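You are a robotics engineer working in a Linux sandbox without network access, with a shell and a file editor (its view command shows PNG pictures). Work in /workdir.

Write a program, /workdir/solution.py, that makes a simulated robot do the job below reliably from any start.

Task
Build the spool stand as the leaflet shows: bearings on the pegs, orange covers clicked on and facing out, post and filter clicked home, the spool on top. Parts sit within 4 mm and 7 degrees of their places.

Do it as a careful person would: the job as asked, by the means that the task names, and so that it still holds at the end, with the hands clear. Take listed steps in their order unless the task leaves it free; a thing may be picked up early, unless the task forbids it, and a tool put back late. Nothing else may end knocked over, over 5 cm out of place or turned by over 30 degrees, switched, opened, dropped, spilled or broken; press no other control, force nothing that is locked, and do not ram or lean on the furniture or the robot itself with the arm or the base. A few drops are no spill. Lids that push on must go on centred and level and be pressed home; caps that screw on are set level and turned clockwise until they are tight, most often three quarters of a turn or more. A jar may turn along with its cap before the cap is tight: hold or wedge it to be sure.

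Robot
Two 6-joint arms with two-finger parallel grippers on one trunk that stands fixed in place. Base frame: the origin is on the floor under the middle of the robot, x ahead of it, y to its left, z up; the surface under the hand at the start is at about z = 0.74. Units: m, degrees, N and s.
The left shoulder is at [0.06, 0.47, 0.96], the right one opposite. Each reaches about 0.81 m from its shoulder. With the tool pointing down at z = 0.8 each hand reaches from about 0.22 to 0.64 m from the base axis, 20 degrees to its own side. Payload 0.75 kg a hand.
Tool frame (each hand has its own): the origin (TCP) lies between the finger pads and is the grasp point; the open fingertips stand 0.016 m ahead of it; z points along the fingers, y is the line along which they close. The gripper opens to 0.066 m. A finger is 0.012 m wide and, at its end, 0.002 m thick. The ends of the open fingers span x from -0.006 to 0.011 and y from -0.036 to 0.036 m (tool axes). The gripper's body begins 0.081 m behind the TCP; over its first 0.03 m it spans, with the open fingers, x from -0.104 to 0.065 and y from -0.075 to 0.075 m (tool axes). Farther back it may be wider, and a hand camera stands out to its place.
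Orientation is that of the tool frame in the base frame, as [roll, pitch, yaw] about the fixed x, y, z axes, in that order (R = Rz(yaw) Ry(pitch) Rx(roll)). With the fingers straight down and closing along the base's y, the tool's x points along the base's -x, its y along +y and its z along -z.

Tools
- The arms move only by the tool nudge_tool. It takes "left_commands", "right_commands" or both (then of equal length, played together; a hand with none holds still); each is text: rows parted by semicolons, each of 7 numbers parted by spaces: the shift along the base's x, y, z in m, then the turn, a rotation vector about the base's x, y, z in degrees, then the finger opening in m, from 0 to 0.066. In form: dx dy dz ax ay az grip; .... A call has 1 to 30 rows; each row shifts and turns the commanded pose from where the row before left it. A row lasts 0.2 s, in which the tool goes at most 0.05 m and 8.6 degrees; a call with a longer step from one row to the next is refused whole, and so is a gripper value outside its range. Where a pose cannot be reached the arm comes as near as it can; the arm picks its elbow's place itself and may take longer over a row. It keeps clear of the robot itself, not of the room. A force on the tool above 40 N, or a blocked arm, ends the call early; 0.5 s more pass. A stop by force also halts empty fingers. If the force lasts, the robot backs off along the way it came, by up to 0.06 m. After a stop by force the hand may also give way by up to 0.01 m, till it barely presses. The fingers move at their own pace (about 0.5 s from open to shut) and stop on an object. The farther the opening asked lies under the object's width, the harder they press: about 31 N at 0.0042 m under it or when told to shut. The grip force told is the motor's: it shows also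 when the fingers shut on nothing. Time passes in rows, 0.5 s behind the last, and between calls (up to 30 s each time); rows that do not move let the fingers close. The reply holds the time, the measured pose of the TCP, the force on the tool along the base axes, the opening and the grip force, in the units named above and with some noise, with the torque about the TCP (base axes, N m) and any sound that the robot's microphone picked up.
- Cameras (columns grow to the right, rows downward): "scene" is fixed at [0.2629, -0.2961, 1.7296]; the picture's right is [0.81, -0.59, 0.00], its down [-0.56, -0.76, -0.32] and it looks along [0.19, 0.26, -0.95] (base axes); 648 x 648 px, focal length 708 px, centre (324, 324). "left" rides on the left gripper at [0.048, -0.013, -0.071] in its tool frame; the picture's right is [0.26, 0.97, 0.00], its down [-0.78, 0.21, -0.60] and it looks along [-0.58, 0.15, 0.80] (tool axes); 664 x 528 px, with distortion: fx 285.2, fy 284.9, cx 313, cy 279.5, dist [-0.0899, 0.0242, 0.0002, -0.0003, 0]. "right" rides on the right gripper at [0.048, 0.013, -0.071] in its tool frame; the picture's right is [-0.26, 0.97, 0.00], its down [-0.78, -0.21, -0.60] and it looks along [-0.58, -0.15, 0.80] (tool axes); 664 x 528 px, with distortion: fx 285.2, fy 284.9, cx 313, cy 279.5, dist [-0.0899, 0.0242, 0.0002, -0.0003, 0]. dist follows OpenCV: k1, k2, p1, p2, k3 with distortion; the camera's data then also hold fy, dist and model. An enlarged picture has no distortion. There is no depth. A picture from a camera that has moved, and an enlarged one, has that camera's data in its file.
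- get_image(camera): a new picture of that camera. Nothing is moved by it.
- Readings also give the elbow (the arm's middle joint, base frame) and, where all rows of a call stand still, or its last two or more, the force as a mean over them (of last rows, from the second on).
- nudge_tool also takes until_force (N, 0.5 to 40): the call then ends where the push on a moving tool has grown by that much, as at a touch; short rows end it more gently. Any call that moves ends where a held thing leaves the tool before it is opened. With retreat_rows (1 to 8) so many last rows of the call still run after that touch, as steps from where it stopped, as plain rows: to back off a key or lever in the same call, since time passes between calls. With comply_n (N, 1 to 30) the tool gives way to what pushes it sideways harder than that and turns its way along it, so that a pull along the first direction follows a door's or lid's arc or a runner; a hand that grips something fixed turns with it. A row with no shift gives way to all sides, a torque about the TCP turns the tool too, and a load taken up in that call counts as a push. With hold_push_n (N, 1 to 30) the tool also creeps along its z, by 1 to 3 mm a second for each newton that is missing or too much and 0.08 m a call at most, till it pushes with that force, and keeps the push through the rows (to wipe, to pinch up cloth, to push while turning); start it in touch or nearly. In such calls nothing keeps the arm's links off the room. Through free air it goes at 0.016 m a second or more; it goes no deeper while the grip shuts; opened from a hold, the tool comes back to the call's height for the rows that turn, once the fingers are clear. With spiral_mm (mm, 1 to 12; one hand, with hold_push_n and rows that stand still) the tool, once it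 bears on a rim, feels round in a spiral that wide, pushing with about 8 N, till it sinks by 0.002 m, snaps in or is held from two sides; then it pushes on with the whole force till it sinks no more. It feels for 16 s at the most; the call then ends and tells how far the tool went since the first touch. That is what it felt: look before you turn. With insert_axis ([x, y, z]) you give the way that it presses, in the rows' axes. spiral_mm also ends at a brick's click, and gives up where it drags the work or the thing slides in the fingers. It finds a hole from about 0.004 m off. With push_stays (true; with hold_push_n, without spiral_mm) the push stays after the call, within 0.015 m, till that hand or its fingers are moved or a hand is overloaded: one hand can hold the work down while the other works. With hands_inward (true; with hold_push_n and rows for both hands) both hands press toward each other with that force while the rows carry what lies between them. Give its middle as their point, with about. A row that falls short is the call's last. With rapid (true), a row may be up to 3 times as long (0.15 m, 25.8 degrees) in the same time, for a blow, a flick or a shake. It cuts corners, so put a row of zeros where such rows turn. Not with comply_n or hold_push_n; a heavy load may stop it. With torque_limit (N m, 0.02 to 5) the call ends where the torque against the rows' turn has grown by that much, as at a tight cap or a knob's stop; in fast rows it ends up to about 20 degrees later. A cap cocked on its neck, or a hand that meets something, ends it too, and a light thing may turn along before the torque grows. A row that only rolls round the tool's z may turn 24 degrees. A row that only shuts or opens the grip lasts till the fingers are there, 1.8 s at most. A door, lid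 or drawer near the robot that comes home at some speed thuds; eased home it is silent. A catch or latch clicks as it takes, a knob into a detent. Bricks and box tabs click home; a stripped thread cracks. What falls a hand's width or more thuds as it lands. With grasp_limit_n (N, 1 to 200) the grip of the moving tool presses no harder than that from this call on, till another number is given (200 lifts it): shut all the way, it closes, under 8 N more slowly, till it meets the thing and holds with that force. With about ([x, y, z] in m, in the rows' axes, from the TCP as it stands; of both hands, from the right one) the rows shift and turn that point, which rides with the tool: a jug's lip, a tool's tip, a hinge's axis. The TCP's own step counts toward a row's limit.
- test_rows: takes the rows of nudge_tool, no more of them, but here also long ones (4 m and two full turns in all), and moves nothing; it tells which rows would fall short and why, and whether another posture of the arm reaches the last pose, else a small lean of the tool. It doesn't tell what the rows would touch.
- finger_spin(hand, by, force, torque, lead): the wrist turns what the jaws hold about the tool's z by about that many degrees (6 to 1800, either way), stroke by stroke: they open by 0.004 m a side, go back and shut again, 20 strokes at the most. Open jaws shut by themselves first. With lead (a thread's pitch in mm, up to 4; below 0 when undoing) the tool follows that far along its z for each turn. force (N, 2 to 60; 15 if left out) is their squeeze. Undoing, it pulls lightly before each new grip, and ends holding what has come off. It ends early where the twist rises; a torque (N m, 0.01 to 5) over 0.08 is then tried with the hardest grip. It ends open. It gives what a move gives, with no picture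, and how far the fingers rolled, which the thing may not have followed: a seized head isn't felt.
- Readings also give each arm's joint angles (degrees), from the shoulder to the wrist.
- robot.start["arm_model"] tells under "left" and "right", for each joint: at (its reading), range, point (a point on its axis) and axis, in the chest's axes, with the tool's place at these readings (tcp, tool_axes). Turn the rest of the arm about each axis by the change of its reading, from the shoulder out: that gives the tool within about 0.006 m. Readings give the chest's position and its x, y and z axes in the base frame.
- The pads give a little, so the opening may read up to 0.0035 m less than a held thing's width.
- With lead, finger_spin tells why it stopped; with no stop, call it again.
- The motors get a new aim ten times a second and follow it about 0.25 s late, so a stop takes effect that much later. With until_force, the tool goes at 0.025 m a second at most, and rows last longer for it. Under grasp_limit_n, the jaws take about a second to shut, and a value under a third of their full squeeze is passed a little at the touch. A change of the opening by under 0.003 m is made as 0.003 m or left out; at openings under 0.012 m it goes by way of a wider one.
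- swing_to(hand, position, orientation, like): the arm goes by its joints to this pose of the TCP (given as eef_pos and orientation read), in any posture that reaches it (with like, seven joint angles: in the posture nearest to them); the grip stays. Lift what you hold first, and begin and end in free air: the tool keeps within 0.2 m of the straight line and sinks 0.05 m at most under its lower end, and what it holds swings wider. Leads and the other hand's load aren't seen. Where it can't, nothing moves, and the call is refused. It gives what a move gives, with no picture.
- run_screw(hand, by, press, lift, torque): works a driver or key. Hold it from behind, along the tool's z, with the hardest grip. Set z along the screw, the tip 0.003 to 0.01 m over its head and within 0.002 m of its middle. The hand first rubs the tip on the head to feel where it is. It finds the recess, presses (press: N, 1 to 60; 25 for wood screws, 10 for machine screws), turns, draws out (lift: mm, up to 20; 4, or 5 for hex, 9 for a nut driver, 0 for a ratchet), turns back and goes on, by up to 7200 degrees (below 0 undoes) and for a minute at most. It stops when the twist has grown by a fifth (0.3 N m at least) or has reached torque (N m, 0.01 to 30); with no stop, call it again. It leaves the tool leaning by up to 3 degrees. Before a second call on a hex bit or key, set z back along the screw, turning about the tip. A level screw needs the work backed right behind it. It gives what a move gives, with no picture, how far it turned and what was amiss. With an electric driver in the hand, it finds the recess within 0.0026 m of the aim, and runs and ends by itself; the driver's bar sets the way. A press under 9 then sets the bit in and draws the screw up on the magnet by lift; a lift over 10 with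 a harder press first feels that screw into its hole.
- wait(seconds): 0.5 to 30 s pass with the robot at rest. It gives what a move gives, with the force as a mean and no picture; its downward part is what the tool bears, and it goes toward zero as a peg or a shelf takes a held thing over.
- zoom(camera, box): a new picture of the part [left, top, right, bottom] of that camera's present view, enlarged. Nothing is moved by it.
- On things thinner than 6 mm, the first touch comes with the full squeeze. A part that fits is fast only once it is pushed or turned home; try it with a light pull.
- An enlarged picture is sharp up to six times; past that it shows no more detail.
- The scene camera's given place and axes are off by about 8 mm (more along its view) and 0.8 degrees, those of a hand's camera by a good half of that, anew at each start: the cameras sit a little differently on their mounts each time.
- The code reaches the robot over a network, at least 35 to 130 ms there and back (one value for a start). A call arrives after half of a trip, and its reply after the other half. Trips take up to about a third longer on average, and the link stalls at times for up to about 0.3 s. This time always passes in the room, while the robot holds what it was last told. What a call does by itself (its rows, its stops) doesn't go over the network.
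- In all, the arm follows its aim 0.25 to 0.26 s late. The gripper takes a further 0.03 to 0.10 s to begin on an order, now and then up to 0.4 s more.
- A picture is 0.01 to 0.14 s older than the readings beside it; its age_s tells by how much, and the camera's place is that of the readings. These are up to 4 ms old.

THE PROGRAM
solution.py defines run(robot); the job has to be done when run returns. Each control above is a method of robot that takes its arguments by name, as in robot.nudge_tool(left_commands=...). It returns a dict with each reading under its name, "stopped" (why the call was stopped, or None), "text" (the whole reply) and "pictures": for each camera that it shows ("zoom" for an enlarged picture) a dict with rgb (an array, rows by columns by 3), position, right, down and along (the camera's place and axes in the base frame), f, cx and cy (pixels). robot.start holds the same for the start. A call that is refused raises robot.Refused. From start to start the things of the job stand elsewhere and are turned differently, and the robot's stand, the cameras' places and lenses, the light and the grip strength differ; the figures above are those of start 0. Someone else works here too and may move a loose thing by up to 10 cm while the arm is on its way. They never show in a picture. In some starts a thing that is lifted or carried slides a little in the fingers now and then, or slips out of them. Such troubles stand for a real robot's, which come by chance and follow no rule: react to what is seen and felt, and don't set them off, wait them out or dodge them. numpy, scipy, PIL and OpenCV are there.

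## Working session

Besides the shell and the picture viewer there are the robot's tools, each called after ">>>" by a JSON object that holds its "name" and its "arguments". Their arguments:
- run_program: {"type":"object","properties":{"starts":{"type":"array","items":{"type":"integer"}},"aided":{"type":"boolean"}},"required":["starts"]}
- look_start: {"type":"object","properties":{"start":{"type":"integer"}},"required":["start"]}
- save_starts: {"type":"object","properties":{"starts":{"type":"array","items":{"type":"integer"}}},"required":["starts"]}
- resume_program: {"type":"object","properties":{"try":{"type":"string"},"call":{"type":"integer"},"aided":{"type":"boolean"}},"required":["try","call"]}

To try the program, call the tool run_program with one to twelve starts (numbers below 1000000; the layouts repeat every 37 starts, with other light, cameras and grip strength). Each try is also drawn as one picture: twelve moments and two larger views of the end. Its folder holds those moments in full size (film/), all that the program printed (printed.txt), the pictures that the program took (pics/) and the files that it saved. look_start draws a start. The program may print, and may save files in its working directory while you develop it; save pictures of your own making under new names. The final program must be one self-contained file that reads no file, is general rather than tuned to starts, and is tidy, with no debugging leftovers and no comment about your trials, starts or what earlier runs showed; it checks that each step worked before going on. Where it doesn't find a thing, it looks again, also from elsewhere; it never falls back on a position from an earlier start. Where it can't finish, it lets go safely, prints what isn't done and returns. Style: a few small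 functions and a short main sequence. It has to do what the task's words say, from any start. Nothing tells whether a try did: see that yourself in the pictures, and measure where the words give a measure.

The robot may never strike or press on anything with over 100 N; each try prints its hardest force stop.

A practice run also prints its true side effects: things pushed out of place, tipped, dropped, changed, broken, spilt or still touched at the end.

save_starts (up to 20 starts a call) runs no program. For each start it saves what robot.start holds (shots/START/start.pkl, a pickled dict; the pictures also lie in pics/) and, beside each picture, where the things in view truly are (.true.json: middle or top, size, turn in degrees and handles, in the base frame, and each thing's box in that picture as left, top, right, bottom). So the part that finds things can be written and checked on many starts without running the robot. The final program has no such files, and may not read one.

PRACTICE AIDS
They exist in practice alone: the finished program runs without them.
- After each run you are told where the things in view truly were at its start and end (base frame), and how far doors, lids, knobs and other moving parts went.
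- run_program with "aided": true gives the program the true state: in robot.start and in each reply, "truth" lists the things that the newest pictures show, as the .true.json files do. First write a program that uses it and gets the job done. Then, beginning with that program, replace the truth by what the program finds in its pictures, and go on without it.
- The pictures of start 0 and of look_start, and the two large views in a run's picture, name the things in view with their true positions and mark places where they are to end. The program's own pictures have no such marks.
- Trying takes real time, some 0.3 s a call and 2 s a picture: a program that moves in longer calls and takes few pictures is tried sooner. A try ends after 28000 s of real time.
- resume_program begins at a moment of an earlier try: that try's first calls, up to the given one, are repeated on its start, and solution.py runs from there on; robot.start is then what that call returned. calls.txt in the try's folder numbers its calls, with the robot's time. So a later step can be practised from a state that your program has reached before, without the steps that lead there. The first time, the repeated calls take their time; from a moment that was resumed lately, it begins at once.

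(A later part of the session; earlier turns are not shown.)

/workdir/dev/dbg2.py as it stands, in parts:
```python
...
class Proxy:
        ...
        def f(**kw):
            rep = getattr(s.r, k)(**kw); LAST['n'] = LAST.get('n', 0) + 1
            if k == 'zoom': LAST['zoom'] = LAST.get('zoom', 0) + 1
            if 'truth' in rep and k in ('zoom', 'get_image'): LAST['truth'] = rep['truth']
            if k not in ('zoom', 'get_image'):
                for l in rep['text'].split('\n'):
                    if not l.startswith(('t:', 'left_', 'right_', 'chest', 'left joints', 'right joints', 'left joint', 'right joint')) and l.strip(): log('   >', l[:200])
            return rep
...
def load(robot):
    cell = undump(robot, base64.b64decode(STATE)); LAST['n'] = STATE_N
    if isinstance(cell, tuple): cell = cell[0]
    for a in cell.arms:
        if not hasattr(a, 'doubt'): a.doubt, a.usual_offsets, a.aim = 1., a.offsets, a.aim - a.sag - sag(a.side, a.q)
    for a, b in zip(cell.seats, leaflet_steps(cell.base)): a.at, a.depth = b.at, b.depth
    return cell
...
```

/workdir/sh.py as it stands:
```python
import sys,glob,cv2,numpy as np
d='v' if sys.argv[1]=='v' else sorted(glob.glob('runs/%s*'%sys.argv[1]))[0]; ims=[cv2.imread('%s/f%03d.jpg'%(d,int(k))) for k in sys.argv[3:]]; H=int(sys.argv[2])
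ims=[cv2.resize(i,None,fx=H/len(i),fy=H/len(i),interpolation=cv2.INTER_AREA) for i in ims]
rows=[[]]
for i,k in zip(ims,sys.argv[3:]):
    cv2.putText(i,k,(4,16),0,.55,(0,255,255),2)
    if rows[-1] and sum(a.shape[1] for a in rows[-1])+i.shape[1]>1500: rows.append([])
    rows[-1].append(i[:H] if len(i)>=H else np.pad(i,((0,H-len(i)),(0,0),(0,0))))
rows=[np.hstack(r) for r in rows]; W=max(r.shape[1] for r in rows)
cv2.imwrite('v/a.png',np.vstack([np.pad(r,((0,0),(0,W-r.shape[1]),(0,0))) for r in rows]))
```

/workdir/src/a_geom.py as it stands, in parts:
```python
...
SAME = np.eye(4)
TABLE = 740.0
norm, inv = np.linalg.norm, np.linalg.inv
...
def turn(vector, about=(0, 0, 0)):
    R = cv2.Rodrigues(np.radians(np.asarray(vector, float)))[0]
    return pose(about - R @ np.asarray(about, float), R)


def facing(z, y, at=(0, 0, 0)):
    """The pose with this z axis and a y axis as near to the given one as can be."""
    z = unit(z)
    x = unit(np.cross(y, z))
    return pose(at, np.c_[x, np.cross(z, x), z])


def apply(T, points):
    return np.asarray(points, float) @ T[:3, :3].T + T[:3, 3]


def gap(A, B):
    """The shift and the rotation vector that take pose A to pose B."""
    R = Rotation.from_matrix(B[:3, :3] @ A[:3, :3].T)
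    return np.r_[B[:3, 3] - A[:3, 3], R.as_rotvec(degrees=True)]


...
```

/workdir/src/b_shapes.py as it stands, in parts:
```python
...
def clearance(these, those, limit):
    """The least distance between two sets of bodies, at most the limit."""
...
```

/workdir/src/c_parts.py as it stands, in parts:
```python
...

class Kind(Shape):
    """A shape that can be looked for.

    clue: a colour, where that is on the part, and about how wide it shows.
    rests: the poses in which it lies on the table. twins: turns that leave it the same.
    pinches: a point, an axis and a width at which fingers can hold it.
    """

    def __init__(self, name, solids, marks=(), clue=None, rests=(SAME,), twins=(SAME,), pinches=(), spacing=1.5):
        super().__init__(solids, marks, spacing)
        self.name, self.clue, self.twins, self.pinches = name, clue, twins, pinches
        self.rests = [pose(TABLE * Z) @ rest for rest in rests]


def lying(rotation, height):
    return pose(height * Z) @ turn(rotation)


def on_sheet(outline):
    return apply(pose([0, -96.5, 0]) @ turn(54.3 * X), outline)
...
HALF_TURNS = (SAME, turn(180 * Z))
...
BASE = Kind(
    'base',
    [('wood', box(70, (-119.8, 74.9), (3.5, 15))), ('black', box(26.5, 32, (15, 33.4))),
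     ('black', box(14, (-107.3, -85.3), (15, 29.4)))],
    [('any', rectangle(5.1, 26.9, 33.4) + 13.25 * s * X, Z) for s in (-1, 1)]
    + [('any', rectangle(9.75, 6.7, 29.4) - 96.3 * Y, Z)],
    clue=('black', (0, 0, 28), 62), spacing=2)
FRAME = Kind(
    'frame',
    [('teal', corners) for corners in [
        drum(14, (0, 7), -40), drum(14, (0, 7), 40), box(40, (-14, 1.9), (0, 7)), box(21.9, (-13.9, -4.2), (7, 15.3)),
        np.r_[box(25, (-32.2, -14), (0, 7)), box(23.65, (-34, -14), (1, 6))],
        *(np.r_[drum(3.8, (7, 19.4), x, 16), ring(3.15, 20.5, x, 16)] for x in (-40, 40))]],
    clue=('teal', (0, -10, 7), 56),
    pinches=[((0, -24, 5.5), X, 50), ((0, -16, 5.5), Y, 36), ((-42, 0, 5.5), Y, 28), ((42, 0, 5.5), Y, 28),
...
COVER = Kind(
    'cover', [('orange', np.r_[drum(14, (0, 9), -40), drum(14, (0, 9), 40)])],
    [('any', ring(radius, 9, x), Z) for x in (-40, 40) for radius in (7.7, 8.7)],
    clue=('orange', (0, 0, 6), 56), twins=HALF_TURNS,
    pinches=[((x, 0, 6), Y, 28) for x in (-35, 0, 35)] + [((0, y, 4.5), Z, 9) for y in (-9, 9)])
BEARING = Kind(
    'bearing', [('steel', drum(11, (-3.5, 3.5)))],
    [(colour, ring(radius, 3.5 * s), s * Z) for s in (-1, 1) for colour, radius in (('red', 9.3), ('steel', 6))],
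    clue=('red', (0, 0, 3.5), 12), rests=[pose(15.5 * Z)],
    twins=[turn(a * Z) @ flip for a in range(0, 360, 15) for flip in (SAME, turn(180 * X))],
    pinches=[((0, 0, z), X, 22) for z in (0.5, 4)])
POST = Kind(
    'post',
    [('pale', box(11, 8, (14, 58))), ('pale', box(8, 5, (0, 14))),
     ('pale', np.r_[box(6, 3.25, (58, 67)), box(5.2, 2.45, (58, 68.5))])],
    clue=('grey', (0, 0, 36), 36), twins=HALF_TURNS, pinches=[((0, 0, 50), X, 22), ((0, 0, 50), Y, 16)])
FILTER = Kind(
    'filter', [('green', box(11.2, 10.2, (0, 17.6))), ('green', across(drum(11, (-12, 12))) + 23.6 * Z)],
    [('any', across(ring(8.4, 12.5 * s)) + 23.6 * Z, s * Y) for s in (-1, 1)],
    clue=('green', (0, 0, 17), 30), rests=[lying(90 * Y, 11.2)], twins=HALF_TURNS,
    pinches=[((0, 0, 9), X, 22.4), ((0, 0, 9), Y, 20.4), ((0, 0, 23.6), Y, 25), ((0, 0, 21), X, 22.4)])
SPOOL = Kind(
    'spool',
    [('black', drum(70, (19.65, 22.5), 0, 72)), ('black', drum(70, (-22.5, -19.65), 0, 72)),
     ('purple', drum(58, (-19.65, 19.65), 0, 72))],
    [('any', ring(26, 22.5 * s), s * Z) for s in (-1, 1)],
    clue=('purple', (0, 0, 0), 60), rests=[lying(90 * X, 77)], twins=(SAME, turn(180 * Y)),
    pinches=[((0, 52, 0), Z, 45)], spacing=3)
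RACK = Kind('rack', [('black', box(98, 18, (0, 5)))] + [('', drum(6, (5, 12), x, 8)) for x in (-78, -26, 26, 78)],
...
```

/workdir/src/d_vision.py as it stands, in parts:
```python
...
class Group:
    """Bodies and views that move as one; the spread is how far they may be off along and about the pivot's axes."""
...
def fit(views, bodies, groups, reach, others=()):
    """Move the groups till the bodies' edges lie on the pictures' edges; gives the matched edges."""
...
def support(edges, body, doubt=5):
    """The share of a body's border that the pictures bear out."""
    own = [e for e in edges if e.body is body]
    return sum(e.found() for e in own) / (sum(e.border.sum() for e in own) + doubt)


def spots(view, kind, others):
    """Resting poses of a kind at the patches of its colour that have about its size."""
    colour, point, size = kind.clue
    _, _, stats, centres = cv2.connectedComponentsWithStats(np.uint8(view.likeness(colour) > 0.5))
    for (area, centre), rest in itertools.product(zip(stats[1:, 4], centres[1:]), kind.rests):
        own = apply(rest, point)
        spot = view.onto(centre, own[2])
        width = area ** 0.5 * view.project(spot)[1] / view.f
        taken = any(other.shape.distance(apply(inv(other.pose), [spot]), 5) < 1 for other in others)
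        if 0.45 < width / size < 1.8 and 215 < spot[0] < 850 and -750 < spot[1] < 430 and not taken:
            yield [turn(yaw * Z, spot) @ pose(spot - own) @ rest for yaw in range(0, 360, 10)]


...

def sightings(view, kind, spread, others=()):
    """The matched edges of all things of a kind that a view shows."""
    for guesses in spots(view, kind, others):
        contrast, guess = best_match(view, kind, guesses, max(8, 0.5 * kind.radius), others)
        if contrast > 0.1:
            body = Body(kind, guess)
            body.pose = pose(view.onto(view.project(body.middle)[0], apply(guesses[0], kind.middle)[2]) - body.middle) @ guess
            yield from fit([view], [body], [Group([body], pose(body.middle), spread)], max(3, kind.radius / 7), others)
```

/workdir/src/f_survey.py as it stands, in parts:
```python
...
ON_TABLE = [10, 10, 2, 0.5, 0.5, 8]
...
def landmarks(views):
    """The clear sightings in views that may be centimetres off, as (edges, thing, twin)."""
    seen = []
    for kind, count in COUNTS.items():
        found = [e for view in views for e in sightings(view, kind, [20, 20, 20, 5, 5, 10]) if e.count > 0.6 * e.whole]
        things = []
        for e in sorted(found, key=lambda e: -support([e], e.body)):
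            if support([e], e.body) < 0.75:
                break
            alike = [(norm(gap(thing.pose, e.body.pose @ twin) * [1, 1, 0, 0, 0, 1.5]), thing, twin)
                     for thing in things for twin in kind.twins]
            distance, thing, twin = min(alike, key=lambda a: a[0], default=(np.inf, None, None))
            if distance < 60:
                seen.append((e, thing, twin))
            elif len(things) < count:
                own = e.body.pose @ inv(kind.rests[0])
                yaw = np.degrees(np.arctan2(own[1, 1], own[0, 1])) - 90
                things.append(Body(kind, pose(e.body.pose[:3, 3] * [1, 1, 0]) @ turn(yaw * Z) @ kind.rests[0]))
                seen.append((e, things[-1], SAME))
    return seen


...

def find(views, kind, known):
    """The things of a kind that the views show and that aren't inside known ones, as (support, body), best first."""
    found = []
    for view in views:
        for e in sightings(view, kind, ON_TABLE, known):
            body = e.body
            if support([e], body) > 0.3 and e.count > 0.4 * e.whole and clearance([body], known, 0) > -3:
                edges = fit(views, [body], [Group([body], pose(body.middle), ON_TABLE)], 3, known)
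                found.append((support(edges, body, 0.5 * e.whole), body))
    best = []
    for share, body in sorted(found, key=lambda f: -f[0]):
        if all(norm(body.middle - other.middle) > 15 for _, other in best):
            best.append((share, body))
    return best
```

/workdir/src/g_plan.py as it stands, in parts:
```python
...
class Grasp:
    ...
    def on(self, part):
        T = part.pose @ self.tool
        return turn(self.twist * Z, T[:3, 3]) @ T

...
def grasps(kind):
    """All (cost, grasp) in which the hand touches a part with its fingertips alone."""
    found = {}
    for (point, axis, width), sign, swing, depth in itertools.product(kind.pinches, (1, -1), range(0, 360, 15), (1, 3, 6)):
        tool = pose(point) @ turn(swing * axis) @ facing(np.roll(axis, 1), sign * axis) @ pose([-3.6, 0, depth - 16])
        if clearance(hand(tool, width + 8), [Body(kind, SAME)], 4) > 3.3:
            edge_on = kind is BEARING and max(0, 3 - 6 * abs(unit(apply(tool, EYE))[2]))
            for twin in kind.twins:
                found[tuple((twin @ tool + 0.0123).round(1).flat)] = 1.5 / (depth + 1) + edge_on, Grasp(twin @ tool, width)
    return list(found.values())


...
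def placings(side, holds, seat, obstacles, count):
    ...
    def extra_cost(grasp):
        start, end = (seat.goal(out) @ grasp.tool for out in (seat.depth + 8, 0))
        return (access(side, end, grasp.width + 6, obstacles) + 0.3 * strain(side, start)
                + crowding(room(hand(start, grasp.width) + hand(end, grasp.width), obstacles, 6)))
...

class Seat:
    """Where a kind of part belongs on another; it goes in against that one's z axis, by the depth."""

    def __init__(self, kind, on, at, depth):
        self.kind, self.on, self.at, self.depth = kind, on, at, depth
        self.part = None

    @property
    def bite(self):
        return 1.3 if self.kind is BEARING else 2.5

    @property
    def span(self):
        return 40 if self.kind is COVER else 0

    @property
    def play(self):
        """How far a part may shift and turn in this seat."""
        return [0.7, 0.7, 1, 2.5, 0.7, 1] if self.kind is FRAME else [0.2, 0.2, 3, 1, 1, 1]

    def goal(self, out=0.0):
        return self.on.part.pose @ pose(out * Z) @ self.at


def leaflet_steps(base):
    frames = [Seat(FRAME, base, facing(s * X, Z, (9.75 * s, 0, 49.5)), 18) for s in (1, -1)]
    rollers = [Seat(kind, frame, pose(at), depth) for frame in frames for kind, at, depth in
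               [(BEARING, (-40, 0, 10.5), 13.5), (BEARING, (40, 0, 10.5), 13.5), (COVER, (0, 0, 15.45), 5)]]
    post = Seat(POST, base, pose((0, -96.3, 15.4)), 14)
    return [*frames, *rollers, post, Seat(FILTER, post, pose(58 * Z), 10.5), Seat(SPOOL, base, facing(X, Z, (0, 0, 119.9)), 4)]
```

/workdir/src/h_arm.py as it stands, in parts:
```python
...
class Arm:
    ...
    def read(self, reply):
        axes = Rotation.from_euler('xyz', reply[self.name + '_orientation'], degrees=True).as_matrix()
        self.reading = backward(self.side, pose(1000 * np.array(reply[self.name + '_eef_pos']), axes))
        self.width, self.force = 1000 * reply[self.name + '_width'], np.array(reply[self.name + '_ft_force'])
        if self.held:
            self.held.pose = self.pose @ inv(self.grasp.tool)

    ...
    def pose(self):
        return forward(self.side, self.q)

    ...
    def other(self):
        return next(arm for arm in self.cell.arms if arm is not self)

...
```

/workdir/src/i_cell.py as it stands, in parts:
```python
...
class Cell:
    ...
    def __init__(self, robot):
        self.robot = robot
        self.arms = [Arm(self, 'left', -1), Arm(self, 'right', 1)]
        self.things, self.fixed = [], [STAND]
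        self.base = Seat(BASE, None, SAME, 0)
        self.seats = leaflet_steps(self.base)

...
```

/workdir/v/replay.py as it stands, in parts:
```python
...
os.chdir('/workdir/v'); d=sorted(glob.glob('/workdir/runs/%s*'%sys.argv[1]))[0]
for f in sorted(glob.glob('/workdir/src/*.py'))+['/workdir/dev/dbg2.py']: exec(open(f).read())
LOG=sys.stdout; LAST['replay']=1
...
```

```bash
cd /workdir; grep -v "joints allow\|settle\|  fit\|slide\|travel\|grip\|  hold" runs/024_start11/log.txt | cut -c1-170 | tail -100
```

```text
 546    14 route bearing 8.3 -1 at [-0.9  3.5 14. ] z [ 0. -0. -1.] y [-1.  -0.3  0. ] w 22 tw 0 => at [14.3  3.8 -8.4] z [-0.8 -0.2  0.5] y [ 0.3 -1.   0. ] w 22 tw 0
 560    27 route bearing 7.6 -1 at [-0.6  2.5 13.3] z [ 0. -0. -1.] y [-1.  -0.3 -0. ] w 22 tw 0 => at [14.3  3.8 -8.4] z [-0.8 -0.2  0.5] y [ 0.3 -1.   0. ] w 22 tw 0
 578    29 route bearing 3.9 1 at [15.1  4.  -8.1] z [-0.8 -0.2  0.5] y [ 0.3 -1.  -0. ] w 22 tw 0 => None
 585    33 MISS [ 1.1 -1.7 21.9  2.6 -0.5 -0.2] tilt 89 87
 588    34 MISS [-1.9 -1.1 15.4 -1.3  0.4 -0.7] tilt 86 87
 592    36 MISS [ 1.1  0.6 14.2 -0.8  0.2 -0.8] tilt 86 87
 595    37 MISS [ 0.5 -0.5 12.4  0.3 -0.1 -1. ] tilt 87 86
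 599    39 MISS [ 0.4 -0.7 12.2  3.4  0.6 -0.7] tilt 87 84
 603    40 MISS [ 0.4 -0.7 12.2  3.3  0.4 -0.7] tilt 87 84
 607    41 MISS [ 0.4 -0.7 12.2  3.9  0.6 -0.2] tilt 87 83
 621    43 SQ 20.0
 628    44 SQ 17.2
 635    44 SQ 16.1
 642    45 SQ 14.1
 645    45    T ball bearing [ 328. -101.  789.] 173.0 89 [0.774, 0.803]
 645    45    T ball bearing [ 323. -145.  789.] -8.0 91 [0.775, 0.803]
 645    45    T ball bearing [489. 121. 755.] -90.0 0 [0.752, 0.759]
 645    45    T ball bearing [ 407. -112.  789.] -21.0 93 [0.776, 0.802]
 645    45    T bearing rack [489. 147. 748.] -90.0 0 [0.74, 0.757]
 645    45   snap f023
 645    57 route bearing 7.2 -1 at [ 0.2  0.9 14.6] z [ 0.1  0.2 -1. ] y [-1.   0.3  0. ] w 22 tw 0 => at [14.3 -3.8 -8.4] z [-0.8  0.2  0.5] y [-0.3 -1.   0. ] w 22 tw 0
 657    66 route bearing 6.3 -1 at [ 0.2  0.2 14.7] z [ 0.1  0.3 -1. ] y [-1.   0.3 -0. ] w 22 tw 0 => at [14.3 -3.8 -8.4] z [-0.8  0.2  0.5] y [-0.3 -1.   0. ] w 22 tw 0
 676    68 Traceback (most recent call last):
  File "solution.py", line 1353, in run
    try: experiment(robot)
         ~~~~~~~~~~^^^^^^^
  File "solution.py", line 1363, in experiment
    arm = next((a for a in cell.arms if a.held), None) or fetch(cell, seat); save(cell, 'held%d' % i)
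                                                          ~~~~~^^^^^^^^^^^^
  File "solution.py", line 1132, in fetch
    hand_over(arm, then)
    ~~~~~~~~~^^^^^^^^^^^
  File "solution.py", line 1111, in hand_over
    take(taker, part, grasp, lambda reach: cell.observe(
    ~~~~^^^^^^^^^^^^^^^^^^^^^^^^^^^^^^^^^^^^^^^^^^^^^^^^
        [taker, giver], [], around(part, reach + 15), reach))
        ^^^^^^^^^^^^^^^^^^^^^^^^^^^^^^^^^^^^^^^^^^^^^^^^^^^^^
  File "solution.py", line 1093, in take
```

```bash
cd /workdir; grep -v "joints allow" runs/024_start11/log.txt | awk '$1>=645' | cut -c1-200 | head -60; ls runs/024_start11/*.pkl | grep state
```

```text
 645    45    T ball bearing [ 328. -101.  789.] 173.0 89 [0.774, 0.803]
 645    45    T ball bearing [ 323. -145.  789.] -8.0 91 [0.775, 0.803]
 645    45    T ball bearing [489. 121. 755.] -90.0 0 [0.752, 0.759]
 645    45    T ball bearing [ 407. -112.  789.] -21.0 93 [0.776, 0.802]
 645    45    T bearing rack [489. 147. 748.] -90.0 0 [0.74, 0.757]
 645    45   snap f023
 645    57 route bearing 7.2 -1 at [ 0.2  0.9 14.6] z [ 0.1  0.2 -1. ] y [-1.   0.3  0. ] w 22 tw 0 => at [14.3 -3.8 -8.4] z [-0.8  0.2  0.5] y [-0.3 -1.   0. ] w 22 tw 0
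 646    57  travel right [ 290. -400. 1040.] miss [ 0.3  1.6 -1.1 -0.1  0.1 -0.1] q [ 18. -24. 118.  -1.  83.  18.]
 647    57  travel left [491.1 129.7 819.3] miss [-1.3 -2.6  2.5 -0.1 -0.2 -0.1] q [ 38.  39.  80.   3.  47. -12.]
 648    57   fit f024  bea 0.83 bea[-2.7 0.9 0. -0. -0.1 0.1] L[-1.5 1.  1.2 0.6 0.6 -0.2]
 649    57  slide left [493.1 125.2 792.3] miss [ 0.3  0.4 -0.   0.2 -0.1 -0. ] F [ 1.9 -1.5  4. ]
 649    57  settle left True miss [ 0.3  0.4 -0.   0.2 -0.1 -0. ] F [ 1.9 -1.5  4. ]
 650    57   fit f025  bea 0.88
 651    57  slide left [497.6 121.  771. ] miss [ 1.7 -0.   0.6 -0.3 -0.3  0.2] F [-7.7  6.3  3.4]
 652    57  settle left True miss [-0.4  0.3 -0.2 -0.2  0.4  0.1] F [-1.4  1.2 -1.1]
 653    57   fit f026  bea 0.87
 653    57  settle left True miss [-0.6  0.4  0.2 -0.3  0.1  0.1] F [-1.4  1.2 -1.1]
 654    57  grip left 0 20.7 F [ 8.9 -6.1  0.3]
 655    57  slide left [497.9 121.5 791.3] miss [ 0.8  0.4 -0.8  0.2 -0.4 -0.1] F [ 4.5 -3.9 -8.9]
 656    57  slide left [498.8 121.9 825.4] miss [-1.7  0.9 -1.9  0.1  0.3 -0. ] F [ 0.6  0.3 -6.8]
 657    58   fit f027  bea 0.92
 657    58   hold left at [ 0.2  0.2 14.7] z [ 0.1  0.3 -1. ] y [-1.   0.3 -0. ] w 22 tw 0
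 657    66 route bearing 6.3 -1 at [ 0.2  0.2 14.7] z [ 0.1  0.3 -1. ] y [-1.   0.3 -0. ] w 22 tw 0 => at [14.3 -3.8 -8.4] z [-0.8  0.2  0.5] y [-0.3 -1.   0. ] w 22 tw 0
 658    66  travel left [401.3  43.5 888.1] miss [-0.1 -0.1  1.1 -0.1  0.1  0. ] q [33. 37. 90. 78. 62. 11.]
 659    66  travel right [411.2 -26.6 915.2] miss [ 0.8 -1.4  3.5  0.2 -0.2 -0.2] q [ 34.  37.  85.  75.  62. -63.]
 661    67   fit f028  bea 0.90 L[-0.8 -0.7 0.1 0.4 -0.2 -0.1]
 662    67  slide right [406.   -2.6 903.6] miss [-1.4  0.9  0.6  0.2 -0.   0.2] F [-10.6  -9.1   1.9]
 664    67  settle right True miss [ 0.4  0.   0.5  0.1 -0.1  0. ] F [ 2.7  0.  -0.1]
 666    67   fit f029  bea 0.96
 667    67  slide right [400.3  16.  893.7] miss [-1.6  1.8  1.1 -0.2  0.   0.3] F [-9.9 -8.2  3.2]
 670    68  settle right False miss [ 1.3 -0.3  1.2 -0.2 -0.3  0.1] F [ 6.5  4.9 -1.1]
 672    68   fit f030  bea 0.97 fin 0.70 fin 0.84
 675    68  settle right True miss [ 0.3 -0.7  0.1 -0.7  0.3  0.8] F [-2.  -2.   0.7]
 676    68  grip right 0 12.4 F [-0.5 -3.1  0.5]
 676    68 Traceback (most recent call last):
  File "solution.py", line 1353, in run
    try: experiment(robot)
         ~~~~~~~~~~^^^^^^^
  File "solution.py", line 1363, in experiment
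    arm = next((a for a in cell.arms if a.held), None) or fetch(cell, seat); save(cell, 'held%d' % i)
                                                          ~~~~~^^^^^^^^^^^^
  File "solution.py", line 1132, in fetch
    hand_over(arm, then)
    ~~~~~~~~~^^^^^^^^^^^
  File "solution.py", line 1111, in hand_over
    take(taker, part, grasp, lambda reach: cell.observe(
    ~~~~^^^^^^^^^^^^^^^^^^^^^^^^^^^^^^^^^^^^^^^^^^^^^^^^
        [taker, giver], [], around(part, reach + 15), reach))
        ^^^^^^^^^^^^^^^^^^^^^^^^^^^^^^^^^^^^^^^^^^^^^^^^^^^^^
  File "solution.py", line 1093, in take
    raise Trouble(f'the grip on the {part.shape.name} missed')
<run_path>.Trouble: the grip on the bearing missed
runs/024_start11/state_done5_645.pkl
runs/024_start11/state_held5_578.pkl
runs/024_start11/state_in5_607.pkl
```

```bash
cd /workdir && python3 sh.py 024 420 28 29 30
```

```text
(no output)
```

View /workdir/v/a.png

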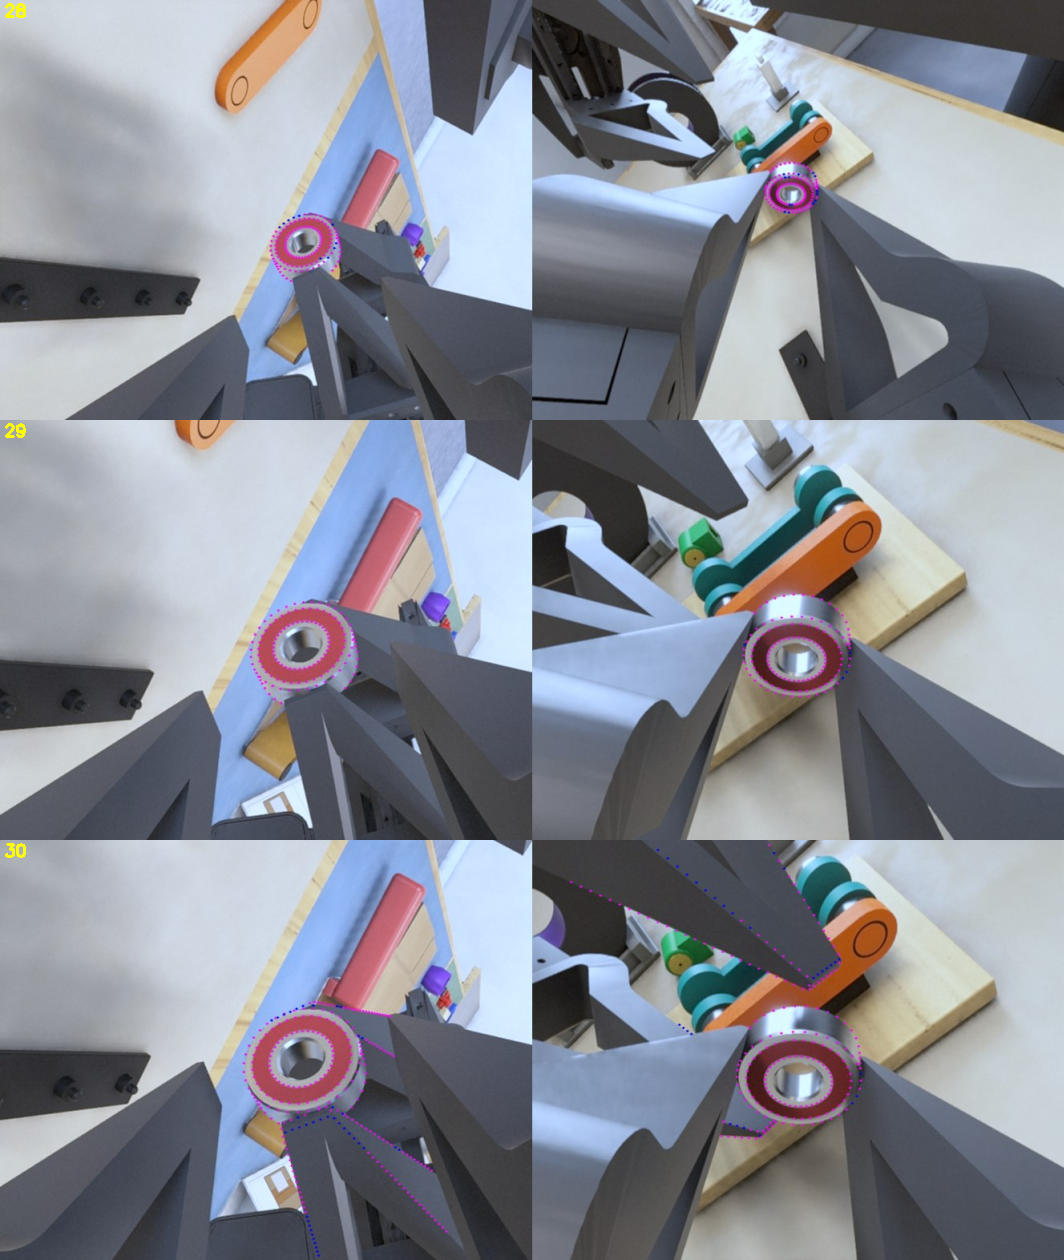

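```bash
cd /workdir && cp -r src old/src_b && python3 - <<'E'
def sub(p,a,b,n=1):
    s=open(p).read(); assert s.count(a)>=1,(p,a); open(p,'w').write(s.replace(a,b))
sub('src/c_parts.py',"pinches=[((0, 0, z), X, 22) for z in (0.5, 4)])","pinches=[((0, 0, z), X, 22) for z in (0, 2.5)], depths=(3, 5.5))")
sub('src/c_parts.py',"pinches: a point, an axis and a width at which fingers can hold it.","pinches: a point, an axis and a width at which fingers can hold it. depths: how far their tips go past that point.")
sub('src/c_parts.py',"pinches=(), spacing=1.5):","pinches=(), depths=(1, 3, 6), spacing=1.5):")
sub('src/c_parts.py',"self.name, self.clue, self.twins, self.pinches = name, clue, twins, pinches","self.name, self.clue, self.twins, self.pinches, self.depths = name, clue, twins, pinches, depths")
sub('src/c_parts.py',"pinches=[((0, 52, 0), Z, 45)], spacing=3)","pinches=[((0, 52, 0), Z, 45)], depths=[6], spacing=3)")
sub('src/g_plan.py',"range(0, 360, 15), (1, 3, 6)):","range(0, 360, 15), kind.depths):")
sub('src/g_plan.py',"for out in (seat.depth + 8, 0))","for out in (seat.depth + 8, seat.stop))")
s=open('src/g_plan.py').read()
s=s[:s.index('class Seat:')]+'''class Seat:
    """Where a kind of part belongs on another; it goes in against that one's z axis.

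    Measured from home, the part first touches at depth, is surely in at bite, and is let go at stop.
    play is how far it may shift and turn in there.
    """

    def __init__(self, kind, on, at, depth=0, bite=0, stop=0, play=(0.2, 0.2, 2, 1, 1, 1)):
        self.kind, self.on, self.at = kind, on, at
        self.depth, self.bite, self.stop, self.play = depth, bite, stop, play
        self.part, self.done = None, False

    def goal(self, out=0.0):
        return self.on.part.pose @ pose(out * Z) @ self.at

    def miss(self, part):
        """How far a part stands out of this seat, and how far it is off to the side where it has to go in."""
        off = gap(self.at, inv(self.on.part.pose) @ part.pose)
        reach = {FRAME: 25, COVER: 40, POST: 8, FILTER: 6, SPOOL: 45}.get(self.kind, 0)
        return off[2], norm([*off[:2], reach * np.radians(off[5])])


def leaflet_steps(base):
    frames = [Seat(FRAME, base, facing(s * X, Z, (9.75 * s, 0, 49.5)), 18, 15, 0, (0.7, 0.7, 1, 2.5, 0.7, 1)) for s in (1, -1)]
    rollers = [seat for frame in frames for seat in [
        *(Seat(BEARING, frame, pose((x, 0, 10.5)), 13.5, 12.4, 10) for x in (-40, 40)), Seat(COVER, frame, pose(15.45 * Z), 5, 2.6, 1)]]
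    post = Seat(POST, base, pose((0, -96.3, 15.4)), 14, 11)
    return [*frames, *rollers, post, Seat(FILTER, post, pose(58 * Z), 10.5, 7.5), Seat(SPOOL, base, facing(X, Z, (0, 0, 119.9)), 4, 2)]
'''
open('src/g_plan.py','w').write(s)
sub('src/i_cell.py',"Seat(BASE, None, SAME, 0)","Seat(BASE, None, SAME)")
sub('dev/dbg2.py',"a.at, a.depth = b.at, b.depth","a.__dict__.update({k: v for k, v in b.__dict__.items() if k not in ('on', 'part', 'done')}, done=a.__dict__.get('done', bool(a.part)))")
E
cat v/plan*.py | head -60; ls v/*.py
```

```text
from h import *
import multiprocessing as mp
def desc(T): return 'tilt%d'%angle(T[:3,2],-Z)
def one(s):
    B=layout(s); base=Seat(BASE,None,SAME,0); base.part=[b for b in B if b.shape is BASE][0]; loose=[b for b in B if b is not base.part]; out=[]
    for seat in leaflet_steps(base):
        t0=time.time(); c=[b for b in loose if b.shape is seat.kind]
        if not c: seat.part=Body(seat.kind,seat.goal()); B.append(seat.part); continue
        part=c[0]; loose.remove(part); obs=[b for b in B if b is not part]+[STAND]
        cost,r=route({sd:picks(sd,part,obs) for sd in (1,-1)},seat,obs); o='%s %.1f '%(seat.kind.name[:3],cost)
        if r:
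            sd,g,n=r; o+='%s%s%s'%('LR'[sd>0],desc(g.on(part)),' tw%d'%g.twist if g.twist else '')
            for i in range(4):
                if n is None: break
                o+='>%d>'%angle(g.tool[:3,2],n.tool[:3,2]); c2,r=route({-sd:[(0,n)]},seat,obs)
                if r is None: o+='DEAD'; break
                sd,g,n=r; o+='LR'[sd>0]
            if r: o+=desc(seat.goal()@placings(sd,[(0,g.twin(t)) for t in seat.kind.twins],seat,obs,1)[0][1].tool) if n is None else 'LOOP'
        out.append(o+' %.0fs'%(time.time()-t0)); seat.part=part; part.pose=seat.goal()
    print(s,' | '.join(out),flush=True)
for k in (FRAME,COVER,BEARING,POST,FILTER,SPOOL):
    t0=time.time(); print(k.name,len(grasps(k)),'%.1fs'%(time.time()-t0))
with mp.Pool(2) as p: p.map(one,map(int,sys.argv[1:]),1)
from h import *
s=int(sys.argv[1]); B=layout(s); base=Seat(BASE,None,SAME,0); base.part=[b for b in B if b.shape is BASE][0]; loose=[b for b in B if b is not base.part]
for i,seat in enumerate(leaflet_steps(base)):
    part=[b for b in loose if b.shape is seat.kind][0]; loose.remove(part); obs=[b for b in B if b is not part]+[STAND]
    if str(i) in sys.argv[2:]:
        print(seat.kind.name,part.pose[:3,3],seat.goal()[:3,3])
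        for sd in (1,-1):
            for c,g in picks(sd,part,obs)[:5]: print(' pick',sd,'%.2f'%c,g.tool[:3,3],'z',g.tool[:3,2],'y',g.tool[:3,1],g.twist,backward(sd,g.on(part)))
            for c,g in placings(sd,grasps(seat.kind),seat,obs,8): print(' last',sd,'%.2f'%c,g.tool[:3,3],'z',g.tool[:3,2],'y',g.tool[:3,1],'x',g.tool[:3,0],backward(sd,seat.goal()@g.tool))
        print(route({sd:picks(sd,part,obs) for sd in (1,-1)},seat,obs))
    seat.part=part; part.pose=seat.goal()
from h import *
import multiprocessing as mp
def one(s):
    B=layout(s); o=[]
    for part in B:
        if part.shape not in (FRAME,COVER): continue
        obs=[b for b in B if b is not part]+[STAND]; r=[]
        for sd in (-1,1):
            p=picks(sd,part,obs); w=part.pose[:3,3]-shoulder(sd); rel=(np.degrees(np.arctan2(part.pose[1,0],part.pose[0,0])-np.arctan2(w[1],w[0]))+90)%180-90
            r.append((p[0][0] if p else 99,'d%d rel%d'%(norm(w[:2]),rel)+(' t%d tw%d w%d'%(angle(p[0][1].on(part)[:3,2],-Z),p[0][1].twist,p[0][1].width) if p else '')))
        if min(r)[0]>3.5: o.append('%s(%d,%d) L %.1f %s R %.1f %s'%(part.shape.name,*part.pose[:2,3],*r[0],*r[1]))
    print(s,' | '.join(o),flush=True)
with mp.Pool(2) as p: p.map(one,range(20),1)
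v/cal.py
v/cal2.py
v/cal3.py
v/cal4.py
v/cal5.py
v/cal6.py
v/cal7.py
v/cal8.py
v/det.py
v/det2.py
v/dims.py
v/doe.py
v/f.py
v/fing.py
v/fing2.py
v/fr.py
v/fr2.py
v/g.py
v/g2.py
v/h.py
v/k.py
v/lay.py
v/lay2.py
v/lay3.py
v/leaf.py
v/plan.py
v/plan2.py
v/plan3.py
v/q.py
v/replay.py
v/s1.py
v/s2.py
v/s3.py
v/s4.py
v/s5.py
v/sag.py
v/stiff.py
v/sur.py
```

```bash
cd /workdir && python3 - <<'E'
def sub(p,a,b,n=1):
    s=open(p).read(); assert s.count(a)>=1,(p,a); open(p,'w').write(s.replace(a,b))
p='src/c_parts.py'
sub(p,"rests: the poses in which it lies on the table. twins: turns that leave it the same.",
      "rests: each way in which it may lie, the usual one first, as a turn and a height over the table.\n    twins: turns that leave it the same.")
sub(p,"rests=(SAME,), twins","rests=(FLAT,), twins")
sub(p,"        self.rests = [pose(TABLE * Z) @ rest for rest in rests]\n",
      "        self.rests = [pose((TABLE + height - apply(T, self.corners)[:, 2].min()) * Z) @ T for T, height in rests]\n")
sub(p,'''def lying(rotation, height):
    return pose(height * Z) @ turn(rotation)


''','')
sub(p,'class Kind(Shape):','''def lying(rotation, height=0.0):
    return turn(rotation), height


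FLAT = lying(0 * X)


class Kind(Shape):''')
sub(p,"clue=('black', (0, 0, 28), 62), spacing=2)","clue=('black', (0, 0, 28), 62), rests=[lying(0 * X, 3.5)], spacing=2)")
sub(p,"clue=('teal', (0, -10, 7), 56),","clue=('teal', (0, -10, 7), 56), rests=[FLAT, lying(155 * X), lying(-90 * X), lying(-129 * X)],")
sub(p,"clue=('orange', (0, 0, 6), 56), twins=HALF_TURNS,","clue=('orange', (0, 0, 6), 56), rests=[FLAT, lying(180 * X), lying(90 * X)], twins=HALF_TURNS,")
sub(p,"rests=[pose(15.5 * Z)],","rests=[lying(0 * X, 12), FLAT, lying(90 * X)],")
sub(p,"clue=('grey', (0, 0, 36), 36), twins=HALF_TURNS, pinches=[((0, 0, 50), X, 22), ((0, 0, 50), Y, 16)])",
      "clue=('grey', (0, 0, 36), 36), rests=[lying(90 * X), lying(90 * Y)], twins=HALF_TURNS,\n    pinches=[((0, 0, z), axis, width) for z in (50, 25) for axis, width in ((X, 22), (Y, 16))])")
sub(p,"rests=[lying(90 * Y, 11.2)]","rests=[lying(90 * Y), lying(82 * X), FLAT]")
sub(p,"rests=[lying(90 * X, 77)]","rests=[lying(90 * X, 7), lying(90 * X), FLAT]")
sub(p,"pinches=[((0, 52, 0), Z, 45)]","pinches=[((0, 52, 0), Z, 45)]")

p='src/d_vision.py'
sub(p,'''def spots(view, kind, others):
    """Resting poses of a kind at the patches of its colour that have about its size."""''','''def spots(view, kind, rests, others):
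    """Resting poses of a kind at the patches of its colour that have about its size."""''')
sub(p,"centres[1:]), kind.rests):","centres[1:]), rests):")
sub(p,"def sightings(view, kind, spread, others=()):","def sightings(view, kind, rests, spread, others=()):")
sub(p,"in spots(view, kind, others):","in spots(view, kind, rests, others):")
p='src/f_survey.py'
sub(p,"sightings(view, kind, [20, 20, 20, 5, 5, 10])","sightings(view, kind, kind.rests[:1], [20, 20, 20, 5, 5, 10])")
s=open(p).read()
s=s[:s.index('def find(')]+'''def confirm(views, body, others):
    """Fit a body on the table to all views; gives the share of it that they bear out."""
    edges = fit(views, [body], [Group([body], pose(body.middle), ON_TABLE)], 3, others)
    return support(edges, body, 0.5 * max([e.whole for e in edges], default=1))


def find(views, kind, rests, known):
    """The things of a kind that the views show and that aren't inside known ones, as (support, body), best first."""
    found = [(confirm(views, e.body, known), e.body) for view in views for e in sightings(view, kind, rests, ON_TABLE, known)
             if support([e], e.body) > 0.3 and e.count > 0.4 * e.whole and clearance([e.body], known, 0) > -3]
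    best = []
    for share, body in sorted(found, key=lambda f: -f[0]):
        if all(norm(body.middle - other.middle) > 15 for _, other in best):
            best.append((share, body))
    return best
'''
open(p,'w').write(s)
E
cat v/sur.py; cat tools.py | head -40
```

```text
from det import *
import multiprocessing as mp
class A: pass
def one(s):
    V=views(s); arms=[A(),A()]; T=things(s); o=[]
    for a,sd in zip(arms,(-1,1)): a.side=sd
    for v in V: v.arm=arms[v.h=='right']; v.reading=v.q
    o.append(str(s))
    for v,p in zip(V,pickle.load(open(f'v/pose{s}.pkl','rb'))): v.pose=p
    known=[STAND]
    for kind,n in ((BASE,1),(SPOOL,1),(LEAFLET,1),(RACK,1),(FRAME,2),(COVER,2),(FILTER,1),(HELD_POST,1),(BEARING,4)):
        t0=time.time(); f=find(V,kind,known); known+=[b for _,b in f[:n]]
        kk=HOLDER if kind is HELD_POST else kind
        o.append(kind.name[:4]+' %.0fs '%(time.time()-t0)+' '.join('%.2f/%.0f'%(c,min([norm((b.middle-1e3*np.array(t['centre']))[:2]) for t in T if NAMES.get(t['name']) is kk]+[999])) for c,b in f[:n+1]))
    print(' | '.join(o),flush=True)
cv2.setNumThreads(1)
with mp.Pool(2) as p: p.map(one,list(map(int,sys.argv[1:])) or STARTS,1)
import numpy as np, cv2, sys
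from PIL import Image
def mont(files, out, cols=3, size=None):
    ims=[Image.open(f).convert('RGB') if isinstance(f,str) else Image.fromarray(f) for f in files]
    if size: ims=[i.resize((int(i.width*size/max(i.size)),int(i.height*size/max(i.size))), Image.LANCZOS) for i in ims]
    w=max(i.width for i in ims); h=max(i.height for i in ims)
    rows=(len(ims)+cols-1)//cols
    M=Image.new('RGB',(w*cols,h*rows))
    for k,i in enumerate(ims): M.paste(i,((k%cols)*w,(k//cols)*h))
    M.save(out)
def rectify(p,O,ex,ey,xr,yr,s=4,grid=10,gamma=1):
    xs=np.arange(xr[0],xr[1],1/s); ys=np.arange(yr[1],yr[0],-1/s)
    X=np.array(O)+xs[None,:,None]*1e-3*np.array(ex)+ys[:,None,None]*1e-3*np.array(ey)
    d=X-p['position']; z=d@p['along']
    im=cv2.remap(p['rgb'],np.float32(p['cx']+p['f']*(d@p['right'])/z-.5),np.float32(p['cy']+p['f']*(d@p['down'])/z-.5),cv2.INTER_CUBIC)
    im=np.ascontiguousarray(((im/255.)**gamma*255).astype(np.uint8)); ov=im.copy()
    for x in range(int(np.ceil(xr[0]/grid))*grid,int(xr[1]),grid):
        u=int((x-xr[0])*s); cv2.line(ov,(u,0),(u,im.shape[0]),(255,0,0) if x==0 else (0,0,255),1); cv2.putText(im,str(x),(u+1,10),0,.35,(255,255,0)); cv2.putText(ov,str(x),(u+1,10),0,.35,(255,255,0))
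    for y in range(int(np.ceil(yr[0]/grid))*grid,int(yr[1]),grid):
        v=int((yr[1]-y)*s); cv2.line(ov,(0,v),(im.shape[1],v),(255,0,0) if y==0 else (0,0,255),1); cv2.putText(im,str(y),(0,v-1),0,.35,(255,255,0)); cv2.putText(ov,str(y),(0,v-1),0,.35,(255,255,0))
    return cv2.addWeighted(im,.7,ov,.3,0)
def scat(x,y,c=None,size=(300,280),title='',line=False):
    im=np.full((size[1],size[0],3),255,np.uint8); x=np.asarray(x,float); y=np.asarray(y,float)
    x0,x1,y0,y1=x.min(),x.max()+1e-9,y.min(),y.max()+1e-9
    P=lambda a,b:(int(35+(a-x0)/(x1-x0)*(size[0]-45)),int(size[1]-20-(b-y0)/(y1-y0)*(size[1]-35)))
    for lo,hi,k in((x0,x1,0),(y0,y1,1)):
        st=10**np.floor(np.log10((hi-lo)/2.5)); st*=1 if (hi-lo)/st<8 else 2 if (hi-lo)/st<16 else 5
        for t in np.arange(np.ceil(lo/st)*st,hi,st):
            a,b=(P(t,y0),P(t,y1)) if k==0 else (P(x0,t),P(x1,t))
            cv2.line(im,a,b,(150,150,150) if abs(t)<1e-9 else (225,225,225)); cv2.putText(im,'%g'%round(t,4),(a[0]-8,a[1]+14) if k==0 else (0,a[1]+4),0,.35,(0,0,0))
    for i,(a,b) in enumerate(zip(x,y)):
        cv2.circle(im,P(a,b),2,{'r':(255,0,0),'g':(0,160,0),'b':(0,0,255),'k':(0,0,0)}[c[i] if c else 'b'],-1)
        if line and i: cv2.line(im,P(x[i-1],y[i-1]),P(a,b),(150,150,255))
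    cv2.putText(im,title,(40,10),0,.4,(0,0,0)); return im
if __name__=='__main__':
    mont(sys.argv[4:], sys.argv[1], int(sys.argv[2]), int(sys.argv[3]) or None)
```

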